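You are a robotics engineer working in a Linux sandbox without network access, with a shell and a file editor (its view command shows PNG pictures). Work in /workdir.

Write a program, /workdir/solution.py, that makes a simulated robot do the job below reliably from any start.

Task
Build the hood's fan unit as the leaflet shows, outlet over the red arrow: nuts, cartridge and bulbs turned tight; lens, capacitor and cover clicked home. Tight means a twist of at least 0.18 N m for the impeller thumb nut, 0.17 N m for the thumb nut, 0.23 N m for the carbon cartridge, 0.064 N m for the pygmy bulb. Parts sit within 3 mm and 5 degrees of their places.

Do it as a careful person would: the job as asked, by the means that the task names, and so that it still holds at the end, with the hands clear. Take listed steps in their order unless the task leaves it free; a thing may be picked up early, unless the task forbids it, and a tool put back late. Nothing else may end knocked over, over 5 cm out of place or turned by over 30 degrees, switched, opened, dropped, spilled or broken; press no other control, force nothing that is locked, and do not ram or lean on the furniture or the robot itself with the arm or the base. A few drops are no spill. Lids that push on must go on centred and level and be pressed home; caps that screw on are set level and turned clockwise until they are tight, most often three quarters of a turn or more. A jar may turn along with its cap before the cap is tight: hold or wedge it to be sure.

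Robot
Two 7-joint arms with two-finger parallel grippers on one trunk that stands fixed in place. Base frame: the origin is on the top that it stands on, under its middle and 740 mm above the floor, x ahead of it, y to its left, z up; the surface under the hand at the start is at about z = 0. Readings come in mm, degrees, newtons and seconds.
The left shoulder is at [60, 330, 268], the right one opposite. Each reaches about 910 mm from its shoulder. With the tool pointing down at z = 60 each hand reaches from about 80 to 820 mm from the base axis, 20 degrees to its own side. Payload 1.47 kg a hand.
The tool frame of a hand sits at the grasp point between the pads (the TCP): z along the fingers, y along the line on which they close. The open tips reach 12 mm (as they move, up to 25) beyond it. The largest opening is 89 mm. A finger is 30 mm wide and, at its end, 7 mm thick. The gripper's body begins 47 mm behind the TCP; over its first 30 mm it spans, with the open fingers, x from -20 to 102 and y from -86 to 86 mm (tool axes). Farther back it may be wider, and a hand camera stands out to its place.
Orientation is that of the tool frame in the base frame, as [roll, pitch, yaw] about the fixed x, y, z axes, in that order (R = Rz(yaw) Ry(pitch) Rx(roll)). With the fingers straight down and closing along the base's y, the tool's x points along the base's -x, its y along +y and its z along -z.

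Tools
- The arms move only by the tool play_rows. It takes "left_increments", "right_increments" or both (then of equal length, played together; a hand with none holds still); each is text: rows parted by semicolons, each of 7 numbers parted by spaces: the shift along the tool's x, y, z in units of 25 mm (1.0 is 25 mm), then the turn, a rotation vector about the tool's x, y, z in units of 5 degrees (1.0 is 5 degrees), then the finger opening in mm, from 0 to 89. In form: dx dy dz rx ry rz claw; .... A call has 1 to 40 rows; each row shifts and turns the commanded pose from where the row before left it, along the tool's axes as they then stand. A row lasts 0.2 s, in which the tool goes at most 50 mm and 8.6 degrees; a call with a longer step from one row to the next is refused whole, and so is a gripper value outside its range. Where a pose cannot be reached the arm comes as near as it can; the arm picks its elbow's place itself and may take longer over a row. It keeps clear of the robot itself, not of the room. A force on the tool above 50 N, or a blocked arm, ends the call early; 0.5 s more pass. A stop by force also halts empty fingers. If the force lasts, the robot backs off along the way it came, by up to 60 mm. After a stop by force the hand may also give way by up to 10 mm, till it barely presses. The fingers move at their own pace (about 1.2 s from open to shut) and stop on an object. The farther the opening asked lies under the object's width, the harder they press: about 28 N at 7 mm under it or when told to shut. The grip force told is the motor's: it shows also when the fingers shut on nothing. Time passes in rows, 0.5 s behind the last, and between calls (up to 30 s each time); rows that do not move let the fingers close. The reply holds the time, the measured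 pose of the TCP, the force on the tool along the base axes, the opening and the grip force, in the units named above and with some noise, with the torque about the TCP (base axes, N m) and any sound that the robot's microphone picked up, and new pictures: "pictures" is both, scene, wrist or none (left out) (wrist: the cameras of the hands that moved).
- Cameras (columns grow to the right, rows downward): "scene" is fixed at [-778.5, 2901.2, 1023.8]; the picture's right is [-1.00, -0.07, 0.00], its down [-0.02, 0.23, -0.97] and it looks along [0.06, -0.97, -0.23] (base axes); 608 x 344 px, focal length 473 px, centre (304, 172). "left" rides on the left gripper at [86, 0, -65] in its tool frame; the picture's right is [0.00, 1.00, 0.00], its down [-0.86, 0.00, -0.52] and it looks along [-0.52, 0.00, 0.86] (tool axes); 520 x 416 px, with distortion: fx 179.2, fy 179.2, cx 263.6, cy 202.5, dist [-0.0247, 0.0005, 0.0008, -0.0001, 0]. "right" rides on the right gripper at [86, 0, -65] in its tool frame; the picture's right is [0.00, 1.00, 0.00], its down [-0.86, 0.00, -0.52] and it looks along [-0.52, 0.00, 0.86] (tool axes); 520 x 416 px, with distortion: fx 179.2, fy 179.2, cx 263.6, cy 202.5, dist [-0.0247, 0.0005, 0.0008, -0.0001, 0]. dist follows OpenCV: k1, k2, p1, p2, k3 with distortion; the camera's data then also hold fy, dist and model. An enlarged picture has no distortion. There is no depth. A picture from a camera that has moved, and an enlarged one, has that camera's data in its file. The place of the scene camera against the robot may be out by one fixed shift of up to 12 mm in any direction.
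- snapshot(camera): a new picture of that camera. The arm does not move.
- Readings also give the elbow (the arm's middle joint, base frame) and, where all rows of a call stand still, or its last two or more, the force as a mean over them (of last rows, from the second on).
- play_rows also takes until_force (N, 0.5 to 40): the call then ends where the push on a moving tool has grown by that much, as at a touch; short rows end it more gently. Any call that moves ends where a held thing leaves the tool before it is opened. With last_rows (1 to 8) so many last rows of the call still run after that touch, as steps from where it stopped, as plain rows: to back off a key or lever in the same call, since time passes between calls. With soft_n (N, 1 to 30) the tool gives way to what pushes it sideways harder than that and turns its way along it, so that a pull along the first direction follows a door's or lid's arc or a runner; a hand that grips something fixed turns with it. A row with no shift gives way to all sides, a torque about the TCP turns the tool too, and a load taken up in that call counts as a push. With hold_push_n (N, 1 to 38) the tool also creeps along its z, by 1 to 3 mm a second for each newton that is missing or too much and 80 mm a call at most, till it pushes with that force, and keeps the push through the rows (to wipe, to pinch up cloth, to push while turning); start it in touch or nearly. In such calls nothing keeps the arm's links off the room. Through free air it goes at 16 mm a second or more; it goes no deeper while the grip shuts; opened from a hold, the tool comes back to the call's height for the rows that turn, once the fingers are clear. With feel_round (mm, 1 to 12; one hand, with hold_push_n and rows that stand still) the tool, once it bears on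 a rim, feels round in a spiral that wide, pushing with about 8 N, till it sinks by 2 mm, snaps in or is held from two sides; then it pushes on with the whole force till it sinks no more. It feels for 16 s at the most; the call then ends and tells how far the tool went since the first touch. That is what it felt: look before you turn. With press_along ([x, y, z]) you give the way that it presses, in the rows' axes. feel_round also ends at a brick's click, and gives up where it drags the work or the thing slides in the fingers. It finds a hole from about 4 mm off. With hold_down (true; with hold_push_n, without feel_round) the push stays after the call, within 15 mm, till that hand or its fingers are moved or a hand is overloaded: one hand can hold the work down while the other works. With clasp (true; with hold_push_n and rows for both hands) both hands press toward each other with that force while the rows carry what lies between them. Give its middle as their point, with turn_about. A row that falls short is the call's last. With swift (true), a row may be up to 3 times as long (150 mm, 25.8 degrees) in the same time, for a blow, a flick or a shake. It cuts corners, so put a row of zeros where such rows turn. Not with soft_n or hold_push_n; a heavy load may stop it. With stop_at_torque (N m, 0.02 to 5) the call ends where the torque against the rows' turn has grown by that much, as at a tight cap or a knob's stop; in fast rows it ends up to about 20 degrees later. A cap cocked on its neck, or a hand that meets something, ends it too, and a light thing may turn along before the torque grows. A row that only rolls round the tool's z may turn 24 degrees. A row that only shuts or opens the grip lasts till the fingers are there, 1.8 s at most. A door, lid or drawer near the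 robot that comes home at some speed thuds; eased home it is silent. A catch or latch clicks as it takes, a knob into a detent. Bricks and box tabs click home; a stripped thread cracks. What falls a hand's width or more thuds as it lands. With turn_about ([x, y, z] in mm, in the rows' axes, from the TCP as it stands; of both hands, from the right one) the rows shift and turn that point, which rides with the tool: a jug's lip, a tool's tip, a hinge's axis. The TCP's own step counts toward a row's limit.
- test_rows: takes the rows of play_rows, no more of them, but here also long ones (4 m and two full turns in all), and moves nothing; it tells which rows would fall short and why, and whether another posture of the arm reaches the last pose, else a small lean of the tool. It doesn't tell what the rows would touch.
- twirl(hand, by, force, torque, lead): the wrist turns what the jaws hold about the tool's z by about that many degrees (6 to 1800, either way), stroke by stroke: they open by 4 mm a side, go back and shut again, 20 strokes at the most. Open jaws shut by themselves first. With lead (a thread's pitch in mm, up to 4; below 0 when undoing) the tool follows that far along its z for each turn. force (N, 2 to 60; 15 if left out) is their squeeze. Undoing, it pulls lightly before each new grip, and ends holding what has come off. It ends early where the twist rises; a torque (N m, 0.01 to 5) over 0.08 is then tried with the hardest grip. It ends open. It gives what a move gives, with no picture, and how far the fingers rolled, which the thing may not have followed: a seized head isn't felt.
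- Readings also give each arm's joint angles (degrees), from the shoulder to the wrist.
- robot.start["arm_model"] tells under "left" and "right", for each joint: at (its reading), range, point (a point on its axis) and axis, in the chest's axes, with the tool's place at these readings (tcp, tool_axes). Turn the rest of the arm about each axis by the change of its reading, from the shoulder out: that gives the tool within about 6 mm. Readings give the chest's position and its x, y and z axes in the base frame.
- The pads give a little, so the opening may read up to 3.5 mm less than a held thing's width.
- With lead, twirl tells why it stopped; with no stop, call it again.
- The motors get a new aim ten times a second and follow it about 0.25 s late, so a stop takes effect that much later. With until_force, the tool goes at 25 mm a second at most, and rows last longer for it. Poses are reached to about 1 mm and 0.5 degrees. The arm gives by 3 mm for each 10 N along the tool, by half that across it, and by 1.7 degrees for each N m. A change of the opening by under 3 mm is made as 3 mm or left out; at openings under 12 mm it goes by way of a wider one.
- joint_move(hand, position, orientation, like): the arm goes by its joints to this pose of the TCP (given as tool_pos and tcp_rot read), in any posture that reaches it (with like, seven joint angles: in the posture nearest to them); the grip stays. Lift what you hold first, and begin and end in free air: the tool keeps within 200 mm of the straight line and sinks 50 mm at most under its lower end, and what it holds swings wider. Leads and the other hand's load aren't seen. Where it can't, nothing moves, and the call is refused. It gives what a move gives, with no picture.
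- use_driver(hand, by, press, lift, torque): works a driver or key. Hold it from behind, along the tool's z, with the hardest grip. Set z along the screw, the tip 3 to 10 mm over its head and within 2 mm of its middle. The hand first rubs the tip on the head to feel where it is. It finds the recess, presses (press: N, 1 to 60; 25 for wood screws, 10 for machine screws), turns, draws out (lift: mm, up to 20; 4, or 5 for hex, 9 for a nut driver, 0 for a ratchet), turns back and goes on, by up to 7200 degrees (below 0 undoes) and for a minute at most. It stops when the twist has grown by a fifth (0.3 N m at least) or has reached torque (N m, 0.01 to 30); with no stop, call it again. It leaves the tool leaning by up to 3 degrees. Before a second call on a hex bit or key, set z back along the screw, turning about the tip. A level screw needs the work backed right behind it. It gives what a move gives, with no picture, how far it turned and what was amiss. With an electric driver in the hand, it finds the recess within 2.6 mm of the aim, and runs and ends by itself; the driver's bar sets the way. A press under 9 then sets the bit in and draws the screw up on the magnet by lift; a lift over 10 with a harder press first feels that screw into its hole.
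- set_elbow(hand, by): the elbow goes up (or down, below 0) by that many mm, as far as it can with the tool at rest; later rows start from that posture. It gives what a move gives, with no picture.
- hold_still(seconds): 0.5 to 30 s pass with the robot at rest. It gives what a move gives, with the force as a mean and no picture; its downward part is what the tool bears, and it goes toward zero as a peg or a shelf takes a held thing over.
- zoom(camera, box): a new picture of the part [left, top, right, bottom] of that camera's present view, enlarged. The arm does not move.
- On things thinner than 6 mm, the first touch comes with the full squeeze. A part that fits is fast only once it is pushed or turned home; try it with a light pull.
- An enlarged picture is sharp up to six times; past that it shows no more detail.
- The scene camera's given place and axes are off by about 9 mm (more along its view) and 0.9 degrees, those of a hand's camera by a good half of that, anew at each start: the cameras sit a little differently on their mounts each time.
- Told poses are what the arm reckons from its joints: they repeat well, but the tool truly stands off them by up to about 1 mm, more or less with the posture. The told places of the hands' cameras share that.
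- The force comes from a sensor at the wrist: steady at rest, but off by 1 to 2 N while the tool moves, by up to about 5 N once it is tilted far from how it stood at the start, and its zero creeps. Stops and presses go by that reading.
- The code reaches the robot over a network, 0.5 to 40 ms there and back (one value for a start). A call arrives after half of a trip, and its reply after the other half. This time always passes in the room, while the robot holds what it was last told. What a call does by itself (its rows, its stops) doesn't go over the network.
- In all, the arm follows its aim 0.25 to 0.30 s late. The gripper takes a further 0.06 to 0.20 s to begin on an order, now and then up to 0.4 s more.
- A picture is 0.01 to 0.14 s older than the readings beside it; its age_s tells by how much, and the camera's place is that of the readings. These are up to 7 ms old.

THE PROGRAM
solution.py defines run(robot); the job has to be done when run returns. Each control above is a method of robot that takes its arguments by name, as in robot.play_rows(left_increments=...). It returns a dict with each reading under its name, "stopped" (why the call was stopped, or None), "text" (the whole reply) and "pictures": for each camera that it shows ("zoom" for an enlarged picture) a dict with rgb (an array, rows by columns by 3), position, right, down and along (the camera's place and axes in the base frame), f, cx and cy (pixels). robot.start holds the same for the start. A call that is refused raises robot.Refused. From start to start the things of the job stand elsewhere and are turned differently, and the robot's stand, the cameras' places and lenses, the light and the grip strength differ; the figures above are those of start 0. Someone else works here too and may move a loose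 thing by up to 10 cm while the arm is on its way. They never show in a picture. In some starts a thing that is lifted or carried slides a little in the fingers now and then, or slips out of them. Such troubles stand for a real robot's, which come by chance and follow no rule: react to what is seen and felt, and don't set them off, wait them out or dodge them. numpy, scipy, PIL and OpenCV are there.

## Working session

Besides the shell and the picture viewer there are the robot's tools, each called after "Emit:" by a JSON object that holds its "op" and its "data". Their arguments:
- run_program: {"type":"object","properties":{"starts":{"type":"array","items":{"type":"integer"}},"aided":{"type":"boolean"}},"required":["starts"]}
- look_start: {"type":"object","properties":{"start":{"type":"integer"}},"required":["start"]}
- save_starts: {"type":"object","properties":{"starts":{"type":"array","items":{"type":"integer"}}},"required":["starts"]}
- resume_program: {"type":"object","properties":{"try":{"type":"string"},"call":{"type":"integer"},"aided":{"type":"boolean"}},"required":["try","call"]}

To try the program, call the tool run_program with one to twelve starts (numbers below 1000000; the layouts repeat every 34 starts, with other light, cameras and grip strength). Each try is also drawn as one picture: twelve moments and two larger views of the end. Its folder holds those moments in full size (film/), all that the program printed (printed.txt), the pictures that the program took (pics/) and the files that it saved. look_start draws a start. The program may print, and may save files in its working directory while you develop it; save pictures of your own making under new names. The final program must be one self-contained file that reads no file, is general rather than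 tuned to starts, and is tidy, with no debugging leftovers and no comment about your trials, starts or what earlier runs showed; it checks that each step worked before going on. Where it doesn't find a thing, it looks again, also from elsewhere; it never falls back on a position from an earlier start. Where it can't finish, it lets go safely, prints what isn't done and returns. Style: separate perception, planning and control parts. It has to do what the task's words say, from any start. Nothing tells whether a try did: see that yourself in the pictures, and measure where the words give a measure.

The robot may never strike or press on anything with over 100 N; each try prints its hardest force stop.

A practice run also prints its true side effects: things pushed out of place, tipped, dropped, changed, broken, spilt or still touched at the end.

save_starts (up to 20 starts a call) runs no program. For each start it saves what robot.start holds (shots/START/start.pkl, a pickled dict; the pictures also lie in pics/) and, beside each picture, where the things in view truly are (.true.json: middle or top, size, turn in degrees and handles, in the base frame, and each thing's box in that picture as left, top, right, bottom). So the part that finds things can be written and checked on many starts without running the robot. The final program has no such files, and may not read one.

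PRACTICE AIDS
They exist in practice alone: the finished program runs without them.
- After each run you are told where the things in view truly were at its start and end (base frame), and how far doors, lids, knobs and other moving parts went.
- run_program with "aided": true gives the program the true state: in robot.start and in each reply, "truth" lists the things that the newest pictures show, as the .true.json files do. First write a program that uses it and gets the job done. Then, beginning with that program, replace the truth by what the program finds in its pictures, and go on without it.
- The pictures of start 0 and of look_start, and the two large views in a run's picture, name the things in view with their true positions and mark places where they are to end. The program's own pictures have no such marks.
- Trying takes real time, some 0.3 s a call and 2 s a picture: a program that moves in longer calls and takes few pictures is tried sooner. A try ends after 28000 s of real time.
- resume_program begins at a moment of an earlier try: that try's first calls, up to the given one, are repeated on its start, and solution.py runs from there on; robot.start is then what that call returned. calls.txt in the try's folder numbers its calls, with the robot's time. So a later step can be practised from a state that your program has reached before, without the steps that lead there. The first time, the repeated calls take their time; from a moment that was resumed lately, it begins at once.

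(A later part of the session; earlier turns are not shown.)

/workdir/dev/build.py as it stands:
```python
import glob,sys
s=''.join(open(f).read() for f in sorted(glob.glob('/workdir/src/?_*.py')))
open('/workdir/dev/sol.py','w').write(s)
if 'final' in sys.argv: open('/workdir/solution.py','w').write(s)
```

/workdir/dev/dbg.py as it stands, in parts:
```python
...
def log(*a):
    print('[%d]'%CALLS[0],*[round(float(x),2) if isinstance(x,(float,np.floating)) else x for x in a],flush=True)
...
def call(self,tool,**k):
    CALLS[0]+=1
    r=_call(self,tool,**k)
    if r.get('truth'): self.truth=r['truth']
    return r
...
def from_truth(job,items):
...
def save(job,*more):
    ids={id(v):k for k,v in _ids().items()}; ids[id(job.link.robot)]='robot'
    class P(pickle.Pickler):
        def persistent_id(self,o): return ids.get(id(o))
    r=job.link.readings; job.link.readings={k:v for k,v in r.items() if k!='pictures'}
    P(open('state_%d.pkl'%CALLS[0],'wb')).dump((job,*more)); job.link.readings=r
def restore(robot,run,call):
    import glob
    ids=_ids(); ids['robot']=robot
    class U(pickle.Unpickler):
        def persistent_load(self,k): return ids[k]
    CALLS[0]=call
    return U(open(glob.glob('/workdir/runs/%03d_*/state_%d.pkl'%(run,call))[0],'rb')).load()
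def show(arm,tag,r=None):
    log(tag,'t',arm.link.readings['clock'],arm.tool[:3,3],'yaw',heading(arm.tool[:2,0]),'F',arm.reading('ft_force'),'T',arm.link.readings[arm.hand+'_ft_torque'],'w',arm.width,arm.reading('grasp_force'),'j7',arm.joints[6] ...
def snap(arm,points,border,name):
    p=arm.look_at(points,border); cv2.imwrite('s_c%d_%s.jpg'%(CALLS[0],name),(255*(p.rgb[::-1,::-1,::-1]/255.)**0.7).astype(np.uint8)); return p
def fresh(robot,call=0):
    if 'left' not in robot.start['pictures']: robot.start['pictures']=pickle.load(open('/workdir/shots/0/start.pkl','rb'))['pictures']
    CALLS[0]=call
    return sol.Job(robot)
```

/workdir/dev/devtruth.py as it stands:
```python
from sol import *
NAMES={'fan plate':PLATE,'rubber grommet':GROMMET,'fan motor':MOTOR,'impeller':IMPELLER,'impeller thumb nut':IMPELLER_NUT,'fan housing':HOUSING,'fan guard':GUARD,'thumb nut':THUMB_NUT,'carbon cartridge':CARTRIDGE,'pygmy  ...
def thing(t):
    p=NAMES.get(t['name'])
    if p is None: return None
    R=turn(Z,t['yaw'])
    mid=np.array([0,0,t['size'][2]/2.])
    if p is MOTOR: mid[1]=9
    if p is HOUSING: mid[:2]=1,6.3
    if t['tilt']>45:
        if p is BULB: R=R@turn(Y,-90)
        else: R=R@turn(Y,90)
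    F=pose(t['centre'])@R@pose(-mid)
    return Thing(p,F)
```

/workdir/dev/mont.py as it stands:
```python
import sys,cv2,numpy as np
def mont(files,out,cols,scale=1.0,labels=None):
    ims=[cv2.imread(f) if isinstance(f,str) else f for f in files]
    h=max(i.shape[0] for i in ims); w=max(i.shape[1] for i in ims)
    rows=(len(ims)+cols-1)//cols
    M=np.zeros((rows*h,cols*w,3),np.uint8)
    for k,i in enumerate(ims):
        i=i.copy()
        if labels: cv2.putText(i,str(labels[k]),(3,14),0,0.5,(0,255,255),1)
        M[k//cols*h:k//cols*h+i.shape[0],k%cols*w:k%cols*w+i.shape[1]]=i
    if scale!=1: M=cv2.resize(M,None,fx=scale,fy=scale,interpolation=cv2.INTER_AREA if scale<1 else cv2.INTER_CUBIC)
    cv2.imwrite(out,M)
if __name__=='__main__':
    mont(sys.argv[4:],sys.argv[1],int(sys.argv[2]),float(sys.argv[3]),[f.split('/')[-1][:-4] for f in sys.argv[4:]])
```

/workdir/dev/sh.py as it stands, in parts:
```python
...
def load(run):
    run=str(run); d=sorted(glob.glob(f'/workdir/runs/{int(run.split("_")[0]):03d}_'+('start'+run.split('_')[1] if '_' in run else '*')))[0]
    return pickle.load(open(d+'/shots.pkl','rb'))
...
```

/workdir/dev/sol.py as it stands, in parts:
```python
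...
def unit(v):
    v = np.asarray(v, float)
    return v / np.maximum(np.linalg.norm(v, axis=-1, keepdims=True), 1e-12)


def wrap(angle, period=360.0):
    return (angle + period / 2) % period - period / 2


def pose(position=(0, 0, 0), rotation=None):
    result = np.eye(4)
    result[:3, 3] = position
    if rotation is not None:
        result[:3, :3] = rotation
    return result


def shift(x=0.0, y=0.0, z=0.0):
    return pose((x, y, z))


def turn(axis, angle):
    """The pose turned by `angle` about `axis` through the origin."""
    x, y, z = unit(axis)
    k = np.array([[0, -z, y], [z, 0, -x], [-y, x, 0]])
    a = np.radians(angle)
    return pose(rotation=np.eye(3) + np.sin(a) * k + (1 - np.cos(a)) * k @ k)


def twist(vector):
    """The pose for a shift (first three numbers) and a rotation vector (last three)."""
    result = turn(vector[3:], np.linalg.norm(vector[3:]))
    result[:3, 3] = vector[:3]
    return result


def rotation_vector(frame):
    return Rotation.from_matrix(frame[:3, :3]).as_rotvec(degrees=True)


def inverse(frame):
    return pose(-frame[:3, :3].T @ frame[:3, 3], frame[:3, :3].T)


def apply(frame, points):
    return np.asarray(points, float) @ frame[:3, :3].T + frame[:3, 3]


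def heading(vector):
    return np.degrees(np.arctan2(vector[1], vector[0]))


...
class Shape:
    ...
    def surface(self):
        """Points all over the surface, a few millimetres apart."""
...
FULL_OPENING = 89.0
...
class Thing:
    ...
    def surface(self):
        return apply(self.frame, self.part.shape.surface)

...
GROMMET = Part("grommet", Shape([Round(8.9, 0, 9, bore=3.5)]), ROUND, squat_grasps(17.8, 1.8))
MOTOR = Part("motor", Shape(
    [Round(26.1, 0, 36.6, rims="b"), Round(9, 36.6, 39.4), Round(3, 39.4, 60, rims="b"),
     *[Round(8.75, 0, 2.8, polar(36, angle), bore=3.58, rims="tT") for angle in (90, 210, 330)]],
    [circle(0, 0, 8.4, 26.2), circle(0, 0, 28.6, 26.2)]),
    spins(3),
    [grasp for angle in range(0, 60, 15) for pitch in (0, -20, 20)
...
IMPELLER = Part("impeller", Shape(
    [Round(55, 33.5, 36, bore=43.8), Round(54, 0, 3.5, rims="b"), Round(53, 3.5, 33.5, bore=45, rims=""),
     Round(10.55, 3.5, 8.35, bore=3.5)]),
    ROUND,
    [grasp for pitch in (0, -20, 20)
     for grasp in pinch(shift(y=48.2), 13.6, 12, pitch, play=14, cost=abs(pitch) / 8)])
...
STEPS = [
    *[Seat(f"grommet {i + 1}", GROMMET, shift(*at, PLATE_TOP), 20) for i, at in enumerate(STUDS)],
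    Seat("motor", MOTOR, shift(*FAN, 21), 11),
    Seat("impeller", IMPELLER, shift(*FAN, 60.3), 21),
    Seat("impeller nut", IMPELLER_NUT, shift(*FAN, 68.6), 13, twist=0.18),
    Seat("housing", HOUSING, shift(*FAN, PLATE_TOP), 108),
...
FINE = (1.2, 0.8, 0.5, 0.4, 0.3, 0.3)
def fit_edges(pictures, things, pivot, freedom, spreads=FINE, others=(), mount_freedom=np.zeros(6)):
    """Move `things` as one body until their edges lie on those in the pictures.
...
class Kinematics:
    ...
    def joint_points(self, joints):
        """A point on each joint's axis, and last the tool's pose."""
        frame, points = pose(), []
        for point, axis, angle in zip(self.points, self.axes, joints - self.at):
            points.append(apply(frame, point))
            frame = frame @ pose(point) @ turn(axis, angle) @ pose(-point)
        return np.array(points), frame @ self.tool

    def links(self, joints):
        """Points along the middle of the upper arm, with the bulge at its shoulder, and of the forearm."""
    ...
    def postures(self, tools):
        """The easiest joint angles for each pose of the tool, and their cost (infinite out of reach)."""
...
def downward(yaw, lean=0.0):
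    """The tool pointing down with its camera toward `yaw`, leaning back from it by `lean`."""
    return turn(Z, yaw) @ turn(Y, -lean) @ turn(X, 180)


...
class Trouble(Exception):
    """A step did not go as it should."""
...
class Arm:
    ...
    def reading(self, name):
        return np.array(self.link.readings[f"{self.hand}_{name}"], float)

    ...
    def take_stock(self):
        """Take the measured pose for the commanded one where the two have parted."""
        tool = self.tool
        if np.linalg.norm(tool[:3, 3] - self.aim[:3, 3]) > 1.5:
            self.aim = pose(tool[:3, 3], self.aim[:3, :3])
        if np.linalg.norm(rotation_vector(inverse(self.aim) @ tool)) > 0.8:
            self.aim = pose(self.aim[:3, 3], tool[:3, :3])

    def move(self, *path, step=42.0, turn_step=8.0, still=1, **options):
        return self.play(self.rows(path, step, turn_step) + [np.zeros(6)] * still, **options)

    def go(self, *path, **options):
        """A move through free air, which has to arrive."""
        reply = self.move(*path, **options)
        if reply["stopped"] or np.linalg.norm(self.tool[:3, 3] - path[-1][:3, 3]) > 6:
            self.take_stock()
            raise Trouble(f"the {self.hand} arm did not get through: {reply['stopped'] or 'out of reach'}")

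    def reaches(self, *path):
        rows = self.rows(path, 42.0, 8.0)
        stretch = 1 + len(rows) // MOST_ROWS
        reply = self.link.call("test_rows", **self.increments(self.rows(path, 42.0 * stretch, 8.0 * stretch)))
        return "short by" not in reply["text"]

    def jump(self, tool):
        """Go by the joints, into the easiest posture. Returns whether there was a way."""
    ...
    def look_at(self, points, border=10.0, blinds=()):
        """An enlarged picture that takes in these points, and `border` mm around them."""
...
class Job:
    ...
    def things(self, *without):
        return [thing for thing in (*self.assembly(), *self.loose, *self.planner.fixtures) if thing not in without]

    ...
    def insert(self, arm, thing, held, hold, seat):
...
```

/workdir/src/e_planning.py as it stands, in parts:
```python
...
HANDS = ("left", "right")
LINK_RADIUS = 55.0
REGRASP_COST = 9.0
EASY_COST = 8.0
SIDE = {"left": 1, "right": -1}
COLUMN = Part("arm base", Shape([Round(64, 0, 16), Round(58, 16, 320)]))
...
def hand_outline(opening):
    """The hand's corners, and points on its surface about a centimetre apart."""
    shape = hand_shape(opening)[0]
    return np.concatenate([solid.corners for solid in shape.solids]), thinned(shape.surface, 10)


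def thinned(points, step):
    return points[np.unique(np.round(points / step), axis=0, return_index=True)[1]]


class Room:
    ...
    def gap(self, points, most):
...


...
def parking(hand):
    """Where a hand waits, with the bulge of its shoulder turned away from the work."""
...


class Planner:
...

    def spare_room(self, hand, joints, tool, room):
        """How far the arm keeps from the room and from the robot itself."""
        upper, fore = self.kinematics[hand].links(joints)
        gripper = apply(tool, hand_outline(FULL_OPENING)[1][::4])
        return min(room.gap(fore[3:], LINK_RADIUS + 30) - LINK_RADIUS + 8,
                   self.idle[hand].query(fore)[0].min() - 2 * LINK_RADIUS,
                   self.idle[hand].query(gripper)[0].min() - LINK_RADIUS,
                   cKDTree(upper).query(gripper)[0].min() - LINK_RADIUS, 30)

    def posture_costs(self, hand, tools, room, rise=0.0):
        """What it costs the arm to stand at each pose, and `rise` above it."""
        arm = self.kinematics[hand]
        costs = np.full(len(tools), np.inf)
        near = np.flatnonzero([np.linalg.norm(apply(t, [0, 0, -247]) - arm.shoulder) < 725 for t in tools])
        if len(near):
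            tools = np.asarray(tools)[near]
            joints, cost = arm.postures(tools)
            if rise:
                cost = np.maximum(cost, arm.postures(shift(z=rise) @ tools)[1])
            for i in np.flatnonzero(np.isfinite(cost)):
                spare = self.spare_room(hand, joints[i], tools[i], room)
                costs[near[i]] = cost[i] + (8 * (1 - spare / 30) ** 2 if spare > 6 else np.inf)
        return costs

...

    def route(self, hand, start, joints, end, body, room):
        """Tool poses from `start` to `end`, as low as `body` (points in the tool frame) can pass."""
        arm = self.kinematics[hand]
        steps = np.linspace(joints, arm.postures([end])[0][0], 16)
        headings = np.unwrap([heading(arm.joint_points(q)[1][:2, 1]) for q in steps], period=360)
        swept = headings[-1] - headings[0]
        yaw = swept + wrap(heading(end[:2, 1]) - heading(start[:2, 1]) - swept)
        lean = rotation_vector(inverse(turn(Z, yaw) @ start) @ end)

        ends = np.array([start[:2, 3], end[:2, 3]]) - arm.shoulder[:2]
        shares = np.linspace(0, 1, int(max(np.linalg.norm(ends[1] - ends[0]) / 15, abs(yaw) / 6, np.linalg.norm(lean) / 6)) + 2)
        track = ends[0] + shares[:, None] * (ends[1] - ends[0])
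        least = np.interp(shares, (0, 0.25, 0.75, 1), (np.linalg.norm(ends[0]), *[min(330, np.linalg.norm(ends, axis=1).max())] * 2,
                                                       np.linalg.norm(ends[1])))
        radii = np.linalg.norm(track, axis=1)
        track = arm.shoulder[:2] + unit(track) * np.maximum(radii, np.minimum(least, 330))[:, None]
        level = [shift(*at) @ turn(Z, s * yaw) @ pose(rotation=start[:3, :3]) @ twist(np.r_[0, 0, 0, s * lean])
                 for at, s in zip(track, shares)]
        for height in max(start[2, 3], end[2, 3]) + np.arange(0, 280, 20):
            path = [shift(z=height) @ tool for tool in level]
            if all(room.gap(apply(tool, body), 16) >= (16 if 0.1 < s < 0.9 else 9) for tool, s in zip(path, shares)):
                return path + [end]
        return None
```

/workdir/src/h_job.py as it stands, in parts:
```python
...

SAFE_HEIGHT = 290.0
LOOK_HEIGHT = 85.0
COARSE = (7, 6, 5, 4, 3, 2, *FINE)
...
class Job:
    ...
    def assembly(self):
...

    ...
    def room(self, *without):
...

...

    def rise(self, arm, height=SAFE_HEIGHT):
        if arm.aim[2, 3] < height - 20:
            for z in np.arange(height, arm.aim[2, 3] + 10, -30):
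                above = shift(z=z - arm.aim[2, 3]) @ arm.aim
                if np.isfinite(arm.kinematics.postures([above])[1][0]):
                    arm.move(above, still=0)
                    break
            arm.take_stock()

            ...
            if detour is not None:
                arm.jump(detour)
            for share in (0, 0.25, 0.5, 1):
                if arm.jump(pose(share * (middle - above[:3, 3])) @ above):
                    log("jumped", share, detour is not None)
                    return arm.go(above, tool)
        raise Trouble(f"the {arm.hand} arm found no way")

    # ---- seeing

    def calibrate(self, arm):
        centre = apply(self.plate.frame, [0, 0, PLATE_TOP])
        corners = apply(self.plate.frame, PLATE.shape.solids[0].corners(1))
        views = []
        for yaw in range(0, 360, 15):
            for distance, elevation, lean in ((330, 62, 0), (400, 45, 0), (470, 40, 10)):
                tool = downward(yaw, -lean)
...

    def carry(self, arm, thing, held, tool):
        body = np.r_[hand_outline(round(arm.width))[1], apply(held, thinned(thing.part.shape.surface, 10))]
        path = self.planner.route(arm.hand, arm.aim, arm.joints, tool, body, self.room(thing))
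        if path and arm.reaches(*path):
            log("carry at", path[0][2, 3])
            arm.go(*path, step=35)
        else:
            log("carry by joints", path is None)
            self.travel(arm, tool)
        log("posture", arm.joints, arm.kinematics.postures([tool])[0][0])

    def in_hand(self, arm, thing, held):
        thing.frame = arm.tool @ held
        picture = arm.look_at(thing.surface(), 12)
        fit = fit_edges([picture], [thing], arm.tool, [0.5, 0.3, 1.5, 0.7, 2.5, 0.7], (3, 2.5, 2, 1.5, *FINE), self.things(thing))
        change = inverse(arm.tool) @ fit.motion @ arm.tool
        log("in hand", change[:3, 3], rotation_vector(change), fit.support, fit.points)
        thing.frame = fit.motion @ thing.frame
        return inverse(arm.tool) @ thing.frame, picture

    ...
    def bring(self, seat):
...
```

Emit:
{"op": "resume_program", "data": {"try": "014_start16", "call": 156}}

```text
start 16: the program ran to its end; ended at 227 s after 48 calls; force stops 0; side effects: none; picture: runs/015_start16/film.png
truly, at the start (base frame, mm): fan plate middle [344.0, -10.0, 60.0], turned -90.0 degrees; rubber grommet middle [336.0, 261.0, 5.0], turned -156.0 degrees; rubber grommet middle [274.0, 233.0, 5.0], turned -170.0 degrees; fan motor middle [119.0, 104.0, 30.0], turned 158.0 degrees; impeller middle [235.0, 472.0, 18.0], turned -174.0 degrees; fan housing middle [484.0, 450.0, 45.0], turned 74.0 degrees; fan guard middle [249.0, -288.0, 11.0], turned -20.0 degrees; impeller thumb nut middle [172.0, 217.0, 14.0], turned 71.0 degrees; thumb nut middle [309.0, -429.0, 9.0], turned -105.0 degrees; thumb nut middle [181.0, -14.0, 9.0], turned 68.0 degrees; carbon cartridge middle [484.0, -255.0, 20.0], turned -90.0 degrees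; pygmy bulb middle [453.0, 209.0, 13.0], turned -164.0 degrees; pygmy bulb middle [645.0, 225.0, 13.0], turned -135.0 degrees; lamp lens middle [488.0, -450.0, 25.0], turned -149.0 degrees; capacitor middle [503.0, -153.0, 12.0], turned 151.0 degrees; terminal cover middle [511.0, -17.0, 11.0], turned -81.0 degrees
truly, at the end (base frame, mm): fan plate middle [344.0, -10.0, 60.0], turned -90.0 degrees; rubber grommet middle [408.0, 35.0, 17.0], turned -65.0 degrees; rubber grommet middle [354.0, 66.0, 17.0], turned 120.0 degrees; fan motor middle [368.0, 27.0, 51.0], turned 151.0 degrees; impeller middle [372.0, 35.0, 78.0], turned 90.0 degrees; fan housing middle [484.0, 450.0, 45.0], turned 74.0 degrees; fan guard middle [249.0, -288.0, 11.0], turned -20.0 degrees; impeller thumb nut middle [172.0, 217.0, 14.0], turned 71.0 degrees; thumb nut middle [309.0, -429.0, 9.0], turned -105.0 degrees; thumb nut middle [181.0, -14.0, 9.0], turned 68.0 degrees; carbon cartridge middle [484.0, -255.0, 20.0], turned -90.0 degrees; pygmy bulb middle [453.0, 209.0, 13.0], turned -164.0 degrees; lamp lens middle [488.0, -450.0, 25.0], turned -149.0 degrees; capacitor middle [503.0, -153.0, 12.0], turned 151.0 degrees; terminal cover middle [511.0, -17.0, 11.0], turned -81.0 degrees
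86.54   1.42  77.51 -42.5 ] 0.01 -10.18 right hand would fall short: row 2, 3 (row 2: the arm would meet the other arm; short by 2.0 mm and 12.0 degrees; no clear posture reaches the last pose from here; it does with the tool turned by [26.0, 15.0, 0.0] degrees about the base axes)
[198] 120 200 [ 81.88  18.17  -3.97  98.34   1.39  63.53 -42.5 ] 0.0 -3.14 right hand would fall short: row 2, 3 (row 2: the arm would meet the other arm; short by 3.0 mm and 3.0 degrees; no clear posture reaches the last pose from here; it does with the tool turned by [4.0, 14.0, 0.0] degrees about the base axes)
[199] 120 110 [ 80.75  24.24  -2.61 105.08   1.39  50.71 -42.5 ] 0.0 18.03 right hand would fall short: row 3 (row 3: the arm would meet the other arm; short by 61.0 mm and 32.0 degrees; no clear posture reaches the last pose from here; it does with the tool turned by [-7.0, 13.0, 0.0] degrees about the base axes)
[200] 120 25 [ 79.93  32.97  -1.63 107.25   1.39  39.8  -42.5 ] 0.0 30 right hand would fall short: row 3 (row 3: the arm would meet the robot's body; short by 38.0 mm and 14.0 degrees; no clear posture reaches the last pose from here; it does with the tool turned by [4.0, 14.0, 0.0] degrees about the base axes)
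[201] 150 290 [ 82.6   16.01  -4.99  86.54   1.42  77.51 -72.5 ] 0.01 -6.37 right hand would fall short: row 2, 3, 4 (row 2: the arm would meet the other arm; short by 1.0 mm and 11.0 degrees; no clear posture reaches the last pose from here; it does with the tool turned by [8.0, 13.0, 0.0] degrees about the base axes)
[202] 150 200 [ 81.87  18.17  -3.96  98.34   1.38  63.53 -72.5 ] 0.0 1.29 right hand would fall short: row 2, 3, 4 (row 2: the arm would meet the other arm; short by 3.0 mm and 5.0 degrees; no clear posture reaches the last pose from here; it does with the tool turned by [-4.0, 14.0, 0.0] degrees about the base axes)
[203] 150 110 [ 80.74  24.24  -2.6  105.07   1.39  50.72 -72.5 ] 0.0 23.71 right hand would fall short: row 3, 4 (row 3: the arm would meet the other arm; short by 44.0 mm and 30.0 degrees; no clear posture reaches the last pose from here; it does with the tool turned by [8.0, 13.0, 0.0] degrees about the base axes)
[204] 150 25 [ 79.92  32.97  -1.63 107.24   1.39  39.8  -72.5 ] 0.0 30 right hand would fall short: row 3, 4 (row 3: the arm would meet the other arm; short by 16.0 mm and 8.0 degrees; no clear posture reaches the last pose from here; it does with the tool turned by [8.0, 13.0, 0.0] degrees about the base axes)
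```

```bash
cd /workdir && cut -c1-420 runs/015_start16/printed.txt; tail -5 runs/014_start16/calls.txt
```

```text
[156] at t 222.7 [177.6 206.2 286.8] yaw 26.1 F [-0.4  0.3  0.5] T [-0.03, -0.04, 0.01] w 41.3 0.1 j7 61.6
[156] [ 37.8  19.9  48.5  88.9 -15.   78.4  61.6] [-115.3   -5.4   -9.3  104.5   -0.9   80.7    0.7]
[156] left 0 3.25 71.0
[156] right 0 0.0 26.0
[156] left 1 3.25 71.0
[156] right 1 0.0 26.0
[156] left 2 5.59 41.0
[156] right 2 3.0 86.0
[156] left 3 5.59 -139.0
[156] right 3 3.01 41.0
[156] left 4 7.38 101.0
[156] right 4 6.04 -154.0
[156] left 5 6.4 -34.0
[156] right 5 6.03 41.0
[157] -180 290 [  82.59   16.02   -4.99   86.53    1.41   77.51 -102.5 ] 0.01 17.2 right hand would fall short: row 2, 3, 4 (row 2: the arm would meet the other arm; short by 2.0 mm and 25.0 degrees; another posture of the arm reaches the last pose)
[158] -180 200 [  81.86   18.18   -3.95   98.34    1.38   63.53 -102.5 ] 0.0 24.75 right hand would fall short: row 2, 3, 4 (row 2: the arm would meet the other arm; short by 13.0 mm and 22.0 degrees; another posture of the arm reaches the last pose)
[159] -180 110 [  80.74   24.24   -2.6   105.07    1.39   50.72 -102.5 ] 0.0 30 right hand would fall short: row 2, 3, 4 (row 2: the arm would meet the other arm; short by 16.0 mm and 14.0 degrees; another posture of the arm reaches the last pose)
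[160] -180 25 [  79.92   32.97   -1.62  107.24    1.39   39.81 -102.5 ] 0.0 30 right hand would fall short: row 2, 3, 4 (row 2: the arm would meet the other arm; short by 20.0 mm and 12.0 degrees; another posture of the arm reaches the last pose)
[161] -150 290 [  82.59   16.02   -4.98   86.53    1.41   77.51 -132.5 ] 0.01 7.82 right hand would fall short: row 5 (row 5: the arm would meet the robot's body; short by 2.0 mm and 25.0 degrees; another posture of the arm reaches the last pose)
[162] -150 200 [  81.86   18.18   -3.95   98.33    1.38   63.53 -132.5 ] 0.0 15.75 right hand would fall short: row 5 (row 5: the arm would meet the robot's body; short by 12.0 mm and 25.0 degrees; another posture of the arm reaches the last pose)
[163] -150 110 [  80.74   24.25   -2.6   105.06    1.38   50.72 -132.5 ] 0.0 30 right hand would fall short: row 5 (row 5: the arm would meet the robot's body; short by 25.0 mm and 25.0 degrees; another posture of the arm reaches the last pose)
[164] -150 25 [  79.92   32.97   -1.62  107.23    1.39   39.81 -132.5 ] 0.0 30 right hand would fall short: row 5 (row 5: the arm would meet the robot's body; short by 36.0 mm and 24.0 degrees; another posture of the arm reaches the last pose)
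[165] -120 290 [  51.53   18.39   32.74   86.35  -10.04   78.2  -155.  ] 0.42 8.18 every row is in reach
[166] -120 200 [  55.41   19.99   26.67   98.17   -9.81   64.16 -155.  ] 0.36 16.48 every row is in reach
[167] -120 110 [  62.31   25.35   18.14  104.91   -9.83   51.27 -155.  ] 0.3 30 every row is in reach
[168] -120 25 [  63.79   34.16   15.92  106.94  -13.65   40.74 -152.5 ] 0.22 30 every row is in reach
[169] -90 290 [117.44  22.13 -48.96  86.05  16.8   79.46 157.5 ] 1.04 23.78 every row is in reach
[170] -90 200 [113.24  22.97 -41.07  97.89  16.4   65.3  157.5 ] 0.9 30 every row is in reach
[171] -90 110 [104.14  27.28 -29.21 104.63  16.43  52.29 157.5 ] 0.75 30 every row is in reach
[172] -90 25 [ 99.83  35.63 -23.46 106.59  20.33  41.91 155.  ] 0.56 30 every row is in reach
[173] -60 290 [ 82.61  16.03  -5.01  86.52   1.42  77.51 137.5 ] 0.01 23.82 every row is in reach
[174] -60 200 [ 81.88  18.19  -3.97  98.32   1.39  63.54 137.5 ] 0.0 30 every row is in reach
[175] -60 110 [ 80.75  24.25  -2.61 105.05   1.39  50.72 137.5 ] 0.0 30 every row is in reach
[176] -60 25 [ 79.93  32.98  -1.63 107.22   1.4   39.81 137.5 ] 0.0 30 every row is in reach
[177] -30 290 [ 82.63  16.03  -5.02  86.52   1.42  77.51 107.5 ] 0.01 23.82 every row is in reach
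[178] -30 200 [ 81.89  18.19  -3.98  98.32   1.39  63.54 107.5 ] 0.0 30 every row is in reach
[179] -30 110 [ 80.76  24.25  -2.62 105.05   1.4   50.72 107.5 ] 0.0 30 every row is in reach
[180] -30 25 [ 79.94  32.98  -1.64 107.23   1.4   39.81 107.5 ] 0.0 30 every row is in reach
[181] 0 290 [82.64 16.03 -5.03 86.52  1.43 77.51 77.5 ] 0.01 14.3 every row is in reach
[182] 0 200 [81.9  18.18 -3.98 98.33  1.39 63.53 77.5 ] 0.0 22.38 every row is in reach
[183] 0 110 [ 80.77  24.25  -2.62 105.06   1.4   50.72  77.5 ] 0.0 30 every row is in reach
[184] 0 25 [ 79.94  32.98  -1.64 107.23   1.4   39.81  77.5 ] 0.0 30 every row is in reach
[185] 30 290 [82.64 16.02 -5.03 86.53  1.43 77.51 47.5 ] 0.01 10.11 every row is in reach
[186] 30 200 [81.9  18.18 -3.98 98.33  1.39 63.53 47.5 ] 0.0 13.73 every row is in reach
[187] 30 110 [ 80.77  24.25  -2.62 105.07   1.4   50.72  47.5 ] 0.0 30 every row is in reach
[188] 30 25 [ 79.94  32.97  -1.64 107.24   1.4   39.81  47.5 ] 0.0 30 every row is in reach
[189] 60 290 [82.64 16.02 -5.03 86.54  1.43 77.51 17.5 ] 0.01 12.93 every row is in reach
[190] 60 200 [81.9  18.18 -3.98 98.34  1.39 63.53 17.5 ] 0.0 20.66 every row is in reach
[191] 60 110 [ 80.76  24.24  -2.62 105.07   1.4   50.72  17.5 ] 0.0 30 every row is in reach
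[192] 60 25 [ 79.94  32.97  -1.64 107.24   1.4   39.81  17.5 ] 0.0 30 every row is in reach
[193] 90 290 [ 82.63  16.01  -5.02  86.54   1.42  77.51 -12.5 ] 0.01 -2.05 right hand would fall short: row 2 (row 2: the arm would meet the other arm; short by 3.0 mm and 14.0 degrees; no clear posture reaches the last pose from here; it does with the tool turned by [0.0, 30.0, 0.0] degrees about the base axes)
[194] 90 200 [ 81.89  18.17  -3.98  98.34   1.39  63.53 -12.5 ] 0.0 4.51 right hand would fall short: row 2 (row 2: the arm would meet the other arm; short by 9.0 mm and 6.0 degrees; no clear posture reaches the last pose from here; it does with the tool turned by [0.0, 15.0, 0.0] degrees about the base axes)
[195] 90 110 [ 80.76  24.24  -2.61 105.07   1.39  50.72 -12.5 ] 0.0 30 every row is in reach
[196] 90 25 [ 79.94  32.97  -1.63 107.25   1.4   39.8  -12.5 ] 0.0 30 every row is in reach
[197] 120 290 [ 82.61  16.01  -5.01  86.54   1.42  77.51 -42.5 ] 0.01 -10.18 right hand would fall short: row 2, 3 (row 2: the arm would meet the other arm; short by 2.0 mm and 12.0 degrees; no clear posture reaches the last pose from here; it does with the tool turned by [26.0, 15.0, 0.0] degrees about the base axes)
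[198] 120 200 [ 81.88  18.17  -3.97  98.34   1.39  63.53 -42.5 ] 0.0 -3.14 right hand would fall short: row 2, 3 (row 2: the arm would meet the other arm; short by 3.0 mm and 3.0 degrees; no clear posture reaches the last pose from here; it does with the tool turned by [4.0, 14.0, 0.0] degrees about the base axes)
[199] 120 110 [ 80.75  24.24  -2.61 105.08   1.39  50.71 -42.5 ] 0.0 18.03 right hand would fall short: row 3 (row 3: the arm would meet the other arm; short by 61.0 mm and 32.0 degrees; no clear posture reaches the last pose from here; it does with the tool turned by [-7.0, 13.0, 0.0] degrees about the base axes)
[200] 120 25 [ 79.93  32.97  -1.63 107.25   1.39  39.8  -42.5 ] 0.0 30 right hand would fall short: row 3 (row 3: the arm would meet the robot's body; short by 38.0 mm and 14.0 degrees; no clear posture reaches the last pose from here; it does with the tool turned by [4.0, 14.0, 0.0] degrees about the base axes)
[201] 150 290 [ 82.6   16.01  -4.99  86.54   1.42  77.51 -72.5 ] 0.01 -6.37 right hand would fall short: row 2, 3, 4 (row 2: the arm would meet the other arm; short by 1.0 mm and 11.0 degrees; no clear posture reaches the last pose from here; it does with the tool turned by [8.0, 13.0, 0.0] degrees about the base axes)
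[202] 150 200 [ 81.87  18.17  -3.96  98.34   1.38  63.53 -72.5 ] 0.0 1.29 right hand would fall short: row 2, 3, 4 (row 2: the arm would meet the other arm; short by 3.0 mm and 5.0 degrees; no clear posture reaches the last pose from here; it does with the tool turned by [-4.0, 14.0, 0.0] degrees about the base axes)
[203] 150 110 [ 80.74  24.24  -2.6  105.07   1.39  50.72 -72.5 ] 0.0 23.71 right hand would fall short: row 3, 4 (row 3: the arm would meet the other arm; short by 44.0 mm and 30.0 degrees; no clear posture reaches the last pose from here; it does with the tool turned by [8.0, 13.0, 0.0] degrees about the base axes)
[204] 150 25 [ 79.92  32.97  -1.63 107.24   1.39  39.8  -72.5 ] 0.0 30 right hand would fall short: row 3, 4 (row 3: the arm would meet the other arm; short by 16.0 mm and 8.0 degrees; no clear posture reaches the last pose from here; it does with the tool turned by [8.0, 13.0, 0.0] degrees about the base axes)
152 210.5 s play_rows
153 214.7 s play_rows
154 218.6 s joint_move
155 222.3 s joint_move
156 224.3 s play_rows
```

```bash
cd /workdir && cat > solution.py <<'E'
import sys; sys.path.insert(0,'/workdir/dev')
from dbg import *
def run(robot):
    print(robot.start['text'][:1500])
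    job=fresh(robot,156)
    arm=job.arms['right']; arm.grip=41.3
    for z in (290,200,110):
        r=arm.move(shift(172,217,z)@downward(26)); show(arm,'at',r); log(arm.joints,arm.reading('elbow'))
    r=job.link.call('zoom',camera='scene',box=[230,70,430,260])
    r=job.link.call('snapshot',camera='left')
E
```

```text
(no output)
```

Emit:
{"op": "resume_program", "data": {"try": "014_start16", "call": 156}}

```text
start 16: the program ran to its end; ended at 226 s after 5 calls; force stops 0; side effects: none; picture: runs/016_start16/film.png
truly, at the start (base frame, mm): fan plate middle [344.0, -10.0, 60.0], turned -90.0 degrees; rubber grommet middle [336.0, 261.0, 5.0], turned -156.0 degrees; rubber grommet middle [274.0, 233.0, 5.0], turned -170.0 degrees; fan motor middle [119.0, 104.0, 30.0], turned 158.0 degrees; impeller middle [235.0, 472.0, 18.0], turned -174.0 degrees; fan housing middle [484.0, 450.0, 45.0], turned 74.0 degrees; fan guard middle [249.0, -288.0, 11.0], turned -20.0 degrees; impeller thumb nut middle [172.0, 217.0, 14.0], turned 71.0 degrees; thumb nut middle [309.0, -429.0, 9.0], turned -105.0 degrees; thumb nut middle [181.0, -14.0, 9.0], turned 68.0 degrees; carbon cartridge middle [484.0, -255.0, 20.0], turned -90.0 degrees; pygmy bulb middle [453.0, 209.0, 13.0], turned -164.0 degrees; pygmy bulb middle [645.0, 225.0, 13.0], turned -135.0 degrees; lamp lens middle [488.0, -450.0, 25.0], turned -149.0 degrees; capacitor middle [503.0, -153.0, 12.0], turned 151.0 degrees; terminal cover middle [511.0, -17.0, 11.0], turned -81.0 degrees
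truly, at the end (base frame, mm): fan plate middle [344.0, -10.0, 60.0], turned -90.0 degrees; rubber grommet middle [354.0, 66.0, 17.0], turned 120.0 degrees; fan motor middle [368.0, 27.0, 51.0], turned 151.0 degrees; impeller middle [372.0, 35.0, 78.0], turned 90.0 degrees; fan housing middle [484.0, 450.0, 45.0], turned 74.0 degrees; fan guard middle [249.0, -288.0, 11.0], turned -20.0 degrees; impeller thumb nut middle [172.0, 217.0, 14.0], turned 71.0 degrees; thumb nut middle [181.0, -14.0, 9.0], turned 68.0 degrees; pygmy bulb middle [453.0, 209.0, 13.0], turned -164.0 degrees; terminal cover middle [511.0, -17.0, 11.0], turned -81.0 degrees; bulb holder middle [521.0, 80.0, 10.0], turned -90.0 degrees
clock: 222.7
left_tool_pos: [-200.0, 700.0, 339.9]
left_tcp_rot: [-180.0, -0.1, 125.0]
left_ft_force: [-0.6, 0.4, -0.3]
left_ft_torque: [-0.07, -0.09, -0.01]
left_width: 27.3
left_grasp_force: 0.0
left_joint angles: [-115.3, -5.4, -9.3, 104.5, -0.9, 80.7, 0.7]
left_elbow: [41.9, 347.9, 565.0]
right_tool_pos: [177.6, 206.2, 286.8]
right_tcp_rot: [179.7, 0.2, 26.1]
right_ft_force: [-0.4, 0.3, 0.5]
right_ft_torque: [-0.03, -0.04, 0.01]
right_width: 41.3
right_grasp_force: 0.1
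right_joint angles: [37.8, 19.9, 48.5, 88.9, -15.0, 78.4, 61.6]
right_elbow: [140.8, -217.8, 532.1]
right hand out of reach, approached as far as the arm can: row 3 (row 3: the arm would meet the other arm; short by 12.0 mm and 0.0 degrees)
right joints allow a turn about the tool's z of: [120.0, -50.0]
chest position: [-0.0, 0.0, 268.0]
chest axes: [[1.0, 0.0001, 0.0], [-0.0001, 1.0, 0.0], [0.0, 0.0, 1.0]]
[157] at t 223.7 [172.6 216.8 290.2] yaw 26.1 F [0.1 0.1 0.5] T [-0.02, 0.03, 0.01] w 41.3 0.0 j7 62.7 right joints allow a turn about the tool's z of: [120.0, -40.0]
[157] [ 39.7  21.6  48.2  86.3 -16.   79.1  62.7] [ 143.1 -210.1  527.1]
[158] at t 225.1 [172.9 216.8 200.3] yaw 26.1 F [0.1 0.6 0.6] T [-0.1, 0.03, 0.01] w 41.3 0.1 j7 64.6 right joints allow a turn about the tool's z of: [120.0, -50.0]
[158] [ 39.6  24.3  45.9  97.9 -18.7  65.7  64.6] [ 153.9 -202.9  519.9]
[159] at t 226.4 [172.4 217.7 110.8] yaw 26.0 F [0.5 0.4 0.4] T [-0.05, 0.07, 0.01] w 41.3 0.0 j7 68.5 right joints allow a turn about the tool's z of: [120.0, -80.0]
[159] [ 42.5  30.7  41.3 104.3 -24.5  53.8  68.5] [ 172.1 -179.9  500.1]
```

```bash
cd /workdir && python - <<'E'
s=open('src/e_planning.py').read()
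old=s[s.index("    def route(self"):]
new='''    def clear_above(self, hand, tool):
        """A pose over `tool` that is high enough to pass everything, drawn away from the other arm as needed."""
        arm = self.kinematics[hand]
        middle = np.array([400, SIDE[hand] * 200])
        for share in np.arange(0, 1.01, 0.1):
            aside = share * (middle - tool[:2, 3])
            above = [shift(*aside, z) @ tool for z in np.arange(max(SAFE_HEIGHT - tool[2, 3], 0), -1, -30)[:4]]
            joints, costs = arm.postures(above)
            best = np.argmax(costs < costs.min() + 3)
            if costs[best] < EASY_COST and self.self_gap(hand, joints[best], above[best]) > 45:
                return above[best]
        return shift(*middle, SAFE_HEIGHT) @ downward(heading(tool[:2, 1]) + 90)

    def route(self, hand, start, joints, end, body, room):
        """Tool poses from `start` to `end`, as low as `body` (points in the tool frame) can pass."""
        arm = self.kinematics[hand]
        if np.linalg.norm(rotation_vector(inverse(start) @ end)) + np.linalg.norm(start[:2, 3] - end[:2, 3]) < 5:
            return [end]
        steps = np.linspace(joints, arm.postures([end])[0][0], 16)
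        headings = np.unwrap([heading(arm.joint_points(q)[1][:2, 1]) for q in steps], period=360)
        swept = headings[-1] - headings[0]
        yaw = swept + wrap(heading(end[:2, 1]) - heading(start[:2, 1]) - swept)
        lean = rotation_vector(inverse(turn(Z, yaw) @ start) @ end)

        ends = np.array([start[:2, 3], end[:2, 3]]) - arm.shoulder[:2]
        count = max(np.linalg.norm(ends[1] - ends[0]) / 15, abs(yaw) / 6, np.linalg.norm(lean) / 6)
        shares = np.linspace(0, 1, int(count) + 2)
        track = ends[0] + shares[:, None] * (ends[1] - ends[0])
        first, last = np.minimum(np.linalg.norm(ends, axis=1), 330)
        least = np.interp(shares, (0, 0.25, 0.75, 1), (first, max(first, last), max(first, last), last))
        track = arm.shoulder[:2] + unit(track) * np.maximum(np.linalg.norm(track, axis=1), least)[:, None]
        level = [shift(*at) @ turn(Z, s * yaw) @ pose(rotation=start[:3, :3]) @ twist(np.r_[0, 0, 0, s * lean])
                 for at, s in zip(track, shares)]
        lowest = PASSING_HEIGHT - min(apply(tool, body)[:, 2].min() for tool in level)
        for height in max(min(start[2, 3], end[2, 3]), lowest) + np.arange(0, 280, 20):
            path = [shift(z=height) @ tool for tool in level]
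            if all(room.gap(apply(tool, body), 16) >= (16 if 0.1 < s < 0.9 else 9) for tool, s in zip(path, shares)):
                return path + [end]
        return None
'''
s=s.replace(old,new)
old=s[s.index("    def spare_room(self"):s.index("    def posture_costs(")]
new='''    def self_gap(self, hand, joints, tool):
        """How far the forearm and the hand keep from the rest of the robot."""
        upper, fore = self.kinematics[hand].links(joints)
        gripper = apply(tool, hand_outline(FULL_OPENING)[1][::4])
        return min(self.idle[hand].query(fore)[0].min() - LINK_RADIUS, self.idle[hand].query(gripper)[0].min(),
                   cKDTree(upper).query(gripper)[0].min()) - LINK_RADIUS

    def spare_room(self, hand, joints, tool, room):
        """How far the arm keeps from the room and from the robot itself."""
        fore = self.kinematics[hand].links(joints)[1]
        return min(room.gap(fore[3:], LINK_RADIUS + 30) - LINK_RADIUS + 8, self.self_gap(hand, joints, tool), 30)

'''
s=s.replace(old,new)
s=s.replace("LINK_RADIUS = 55.0\n","LINK_RADIUS = 55.0\nSAFE_HEIGHT = 290.0      # of the TCP, over everything\nPASSING_HEIGHT = 45.0    # of whatever is carried, over the table\n")
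open('src/e_planning.py','w').write(s)
s=open('src/h_job.py').read()
s=s.replace("SAFE_HEIGHT = 290.0\n","")
old=s[s.index("    def rise(self"):s.index("    # ---- seeing")]
new='''    def glide(self, arm, tool, load=None):
        """Go by rows, in the present posture. Returns whether there was a way."""
        body = hand_outline(round(arm.grip))[1]
        if load:
            body = np.r_[body, apply(inverse(arm.tool), thinned(load.surface(), 10))]
        path = self.planner.route(arm.hand, arm.aim, arm.joints, tool, body, self.room(load))
        if path is None or not arm.reaches(*path):
            log("no glide", path is None)
            return False
        arm.go(*path, step=35 if load else 45)
        return True

    def rise(self, arm, load=None):
        above = self.planner.clear_above(arm.hand, arm.aim)
        if np.linalg.norm(above[:3, 3] - arm.aim[:3, 3]) > 20 and not self.glide(arm, above, load):
            arm.move(shift(z=above[2, 3] - arm.aim[2, 3]) @ arm.aim, above)
            arm.take_stock()

    def swing(self, arm, tool):
        """Go by the joints from one high pose to another."""
        side = SIDE[arm.hand]
        if not (arm.jump(tool) or any(arm.jump(shift(x, side * y, 340) @ downward(side * 45)) and arm.jump(tool)
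                                      for x, y in ((330, 560), (400, 200)))):
            raise Trouble(f"the {arm.hand} arm found no way")

    def park(self, arm):
        if arm.hand not in self.parked:
            self.rise(arm)
            self.swing(arm, parking(arm.hand))
            self.parked.add(arm.hand)

    def use(self, hand):
        for other in self.arms.values():
            if other.hand != hand:
                self.park(other)
        self.parked.discard(hand)
        return self.arms[hand]

    def travel(self, arm, tool, load=None):
        """Take the hand over everything to a pose."""
        held = load and inverse(arm.tool) @ load.frame
        self.rise(arm, load)
        self.swing(arm, self.planner.clear_above(arm.hand, tool))
        if load:
            load.frame = arm.tool @ held
        if not self.glide(arm, tool, load):
            raise Trouble(f"the {arm.hand} arm found no way down")

'''
s=s.replace(old,new)
old=s[s.index("    def carry(self"):s.index("    def in_hand(")]
new='''    def carry(self, arm, thing, held, tool):
        thing.frame = arm.tool @ held
        if not self.glide(arm, tool, thing):
            self.travel(arm, tool, thing)
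        log("posture", arm.joints, arm.kinematics.postures([tool])[0][0])

'''
s=s.replace(old,new)
open('src/h_job.py','w').write(s)
E
python dev/build.py; cat > solution.py <<'E'
import sys; sys.path.insert(0,'/workdir/dev')
from dbg import *
def run(robot):
    shots,T,start=pickle.load(open('/workdir/runs/009_start16/survey.pkl','rb'))
    job=fresh(robot,152)
    from_truth(job,T); job.plate.frame=shift(344.3,-10,0)@turn(Z,-90)
    M=pickle.load(open('/workdir/runs/009_start16/mount.pkl','rb'))
    for h,a in job.arms.items(): a.mount=M[h]; a.aim=a.tool
    job.arms['left'].grip=27
    job.loose=[t for t in job.loose if t.part not in(GROMMET,MOTOR,IMPELLER)]
    for s in STEPS[:5]: job.mounted[s]=s.frame
    seat=STEPS[5]
    arm,th,hold,tool=job.bring(seat); save(job,arm,th,hold,tool)
    imp=job.assembly()[-1].surface()
    show(arm,'set'); snap(arm,imp,0,'a')
    for i in range(3):
        r=job.link.call('twirl',hand=arm.hand,by=360,force=15,torque=0.25,lead=1.0); show(arm,'twirl',r); snap(arm,imp,0,'b')
E
```

```text
(no output)
```

Emit:
{"op": "resume_program", "data": {"try": "009_start16", "call": 152, "aided": true}}

```text
start 16: the program ran to its end; ended at 327 s after 27 calls; force stops 0; side effects: none; picture: runs/017_start16/film.png
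truly, at the start (base frame, mm): fan plate middle [344.0, -10.0, 60.0], turned -90.0 degrees; rubber grommet middle [336.0, 261.0, 5.0], turned -156.0 degrees; rubber grommet middle [274.0, 233.0, 5.0], turned -170.0 degrees; fan motor middle [119.0, 104.0, 30.0], turned 158.0 degrees; impeller middle [235.0, 472.0, 18.0], turned -174.0 degrees; fan housing middle [484.0, 450.0, 45.0], turned 74.0 degrees; fan guard middle [249.0, -288.0, 11.0], turned -20.0 degrees; impeller thumb nut middle [172.0, 217.0, 14.0], turned 71.0 degrees; thumb nut middle [309.0, -429.0, 9.0], turned -105.0 degrees; thumb nut middle [181.0, -14.0, 9.0], turned 68.0 degrees; carbon cartridge middle [484.0, -255.0, 20.0], turned -90.0 degrees; pygmy bulb middle [453.0, 209.0, 13.0], turned -164.0 degrees; pygmy bulb middle [645.0, 225.0, 13.0], turned -135.0 degrees; lamp lens middle [488.0, -450.0, 25.0], turned -149.0 degrees; capacitor middle [503.0, -153.0, 12.0], turned 151.0 degrees; terminal cover middle [511.0, -17.0, 11.0], turned -81.0 degrees
truly, at the end (base frame, mm): fan plate middle [344.0, -10.0, 60.0], turned -90.0 degrees; rubber grommet middle [408.0, 35.0, 17.0], turned -65.0 degrees; fan motor middle [368.0, 27.0, 51.0], turned 149.0 degrees; impeller middle [373.0, 35.0, 78.0], turned 89.0 degrees; fan housing middle [484.0, 450.0, 45.0], turned 74.0 degrees; fan guard middle [249.0, -288.0, 11.0], turned -20.0 degrees; impeller thumb nut middle [372.0, 35.0, 85.0], turned 30.0 degrees; thumb nut middle [309.0, -429.0, 9.0], turned -105.0 degrees; carbon cartridge middle [484.0, -255.0, 20.0], turned -90.0 degrees; pygmy bulb middle [453.0, 209.0, 13.0], turned -164.0 degrees; lamp lens middle [488.0, -450.0, 25.0], turned -149.0 degrees; capacitor middle [503.0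, -153.0, 12.0], turned 151.0 degrees; terminal cover middle [511.0, -17.0, 11.0], turned -81.0 degrees; bulb holder middle [521.0, 80.0, 10.0], turned -90.0 degrees; leaflet middle [662.0, -50.0, 133.0], turned -92.0 degrees
[152] == impeller nut right 0 0.0 2.6 True t 210.5
[159] relook impeller nut [ 0.45  0.5  -0.  ] [0. 0. 0.] 0.91 105
[161] down None [ 0.15  0.1  -0.48]
[162] gripped 25.7 22.6 [ 0.1 -0.1  0.7]
[163] relook impeller nut [-0.04 -0.39 -0.  ] [-0.  0. -0.] 0.9 88
[164] lifted 25.7 [0.4 0.1 0.6] [-0.02  0.06  0.01]
[166] posture [ 50.6   9.   -1.2 122.9   0.1  48.1  64.6] [ 45.82   9.06   3.71 122.82  -0.78  48.14  65.  ]
[167] in hand [0.25 0.03 0.42] [-0.04 -0.65 -0.  ] 0.95 88
[168] plate [ 0.2  -0.12 -0.5 ] [0.   0.   0.01] 0.91 1599
[169] aligned [-0.15 -0.04 16.98] [ 0.19  0.1  -0.21] [0.4 0.  0.6]
[170] pushed 4 stopped in row 7 (right hand): the force on the tool changed by as much as was asked; the commanded pose now lies on the row's line, as far along as the tool got [0.15 0.06 5.78] [ 0.1 -0.1  1.2] [-0.05  0.06 -0.02]
[171] pushed 8 stopped in row 3 (right hand): the force on the tool changed by as much as was asked; the commanded pose now lies on the row's line, as far along as the tool got [0.15 0.06 5.78] [0.1 0.1 1.2] [-0.07  0.06 -0.02]
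[172] in hand [ 0.06 -0.16  0.22] [ 0.03 -0.67  0.  ] 0.95 86
[172] part above seat [ 0.36 -0.39  5.57]
[172] set t 239.2 [372.8  35.2 112.2] yaw -15.2 F [0.1 0.1 1.2] T [-0.07, 0.06, -0.02] w 25.7 22.2 j7 65.0
[174] twirl t 268.3 [372.2  35.  110.9] yaw -15.3 F [0.1 0.2 0.6] T [-0.04, 0.03, 0.01] w 37.8 0.1 j7 67.0 fingers rolled: 360.0 strokes: 4
[176] twirl t 297.5 [372.4  35.4 110.4] yaw -15.4 F [0.2 0.2 0.8] T [-0.02, 0.04, 0.01] w 37.8 0.0 j7 68.3 fingers rolled: 360.0 strokes: 4
[178] twirl t 327.1 [372.3  35.6 110.2] yaw -15.4 F [0.4 0.1 0.5] T [-0.02, 0.07, 0.01] w 38.2 0.1 j7 68.9 fingers rolled: 360.0 strokes: 4
```

```bash
cd /workdir && ls runs/017_start16; python dev/mont.py v/a.png 2 1.2 runs/017_start16/s_*.jpg; tail -8 runs/017_start16/calls.txt
```

```text
calls.txt
f001_c159_impellernut.jpg
f002_c163_impellernut.jpg
f003_c167_impellernut.jpg
f004_c168_plate.jpg
f005_c168_plate.jpg
f006_c172_impellernut.jpg
film
film.png
pics
printed.txt
s_c173_a.jpg
s_c175_b.jpg
s_c177_b.jpg
s_c179_b.jpg
solution.py
state_172.pkl
172 239.2 s zoom
173 239.3 s zoom
174 268.3 s twirl
175 268.3 s zoom
176 297.5 s twirl
177 297.5 s zoom
178 327.1 s twirl
179 327.2 s zoom
```

View /workdir/v/a.png

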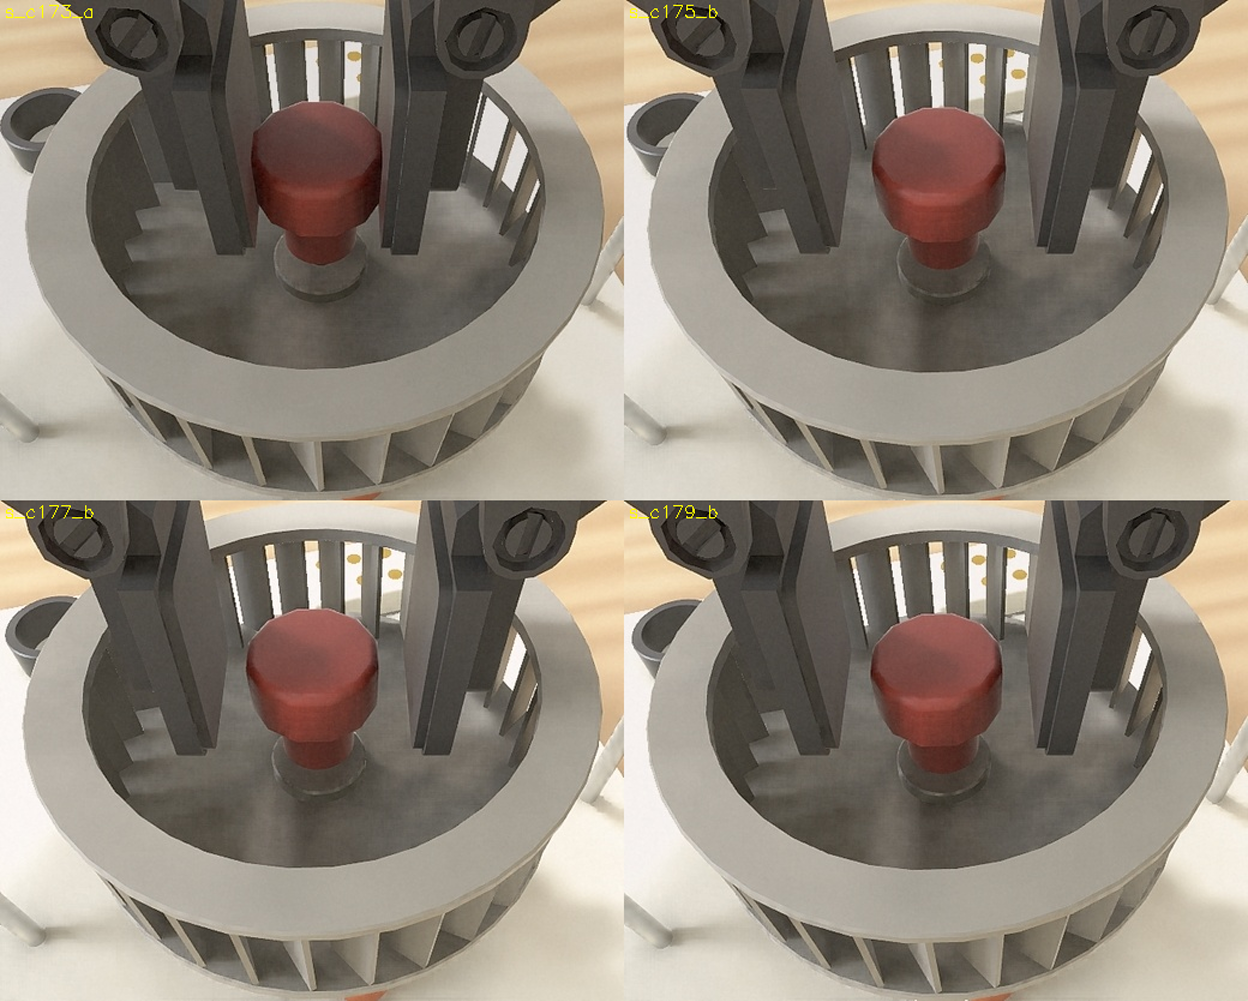

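```bash
cd /workdir && cat > solution.py <<'E'
import sys; sys.path.insert(0,'/workdir/dev')
from dbg import *
def run(robot):
    job,arm,th,hold,tool=restore(robot,17,172); CALLS[0]=179; job.link.readings=robot.start
    imp=job.assembly()[-1].surface()
    def h():
        p=arm.look_at(th.surface(),12); f=sol.fit_edges([p],[th],th.frame,[.3,.3,3,0,0,0],(3,2,1.5,*FINE),job.things(th)); th.frame=f.motion@th.frame; log('height',th.frame[2,3],f.support)
    h()
    for i in range(3):
        r=job.link.call('twirl',hand=arm.hand,by=720,force=15,torque=0.25,lead=1.0); show(arm,'twirl',r); h()
E
```

```text
(no output)
```

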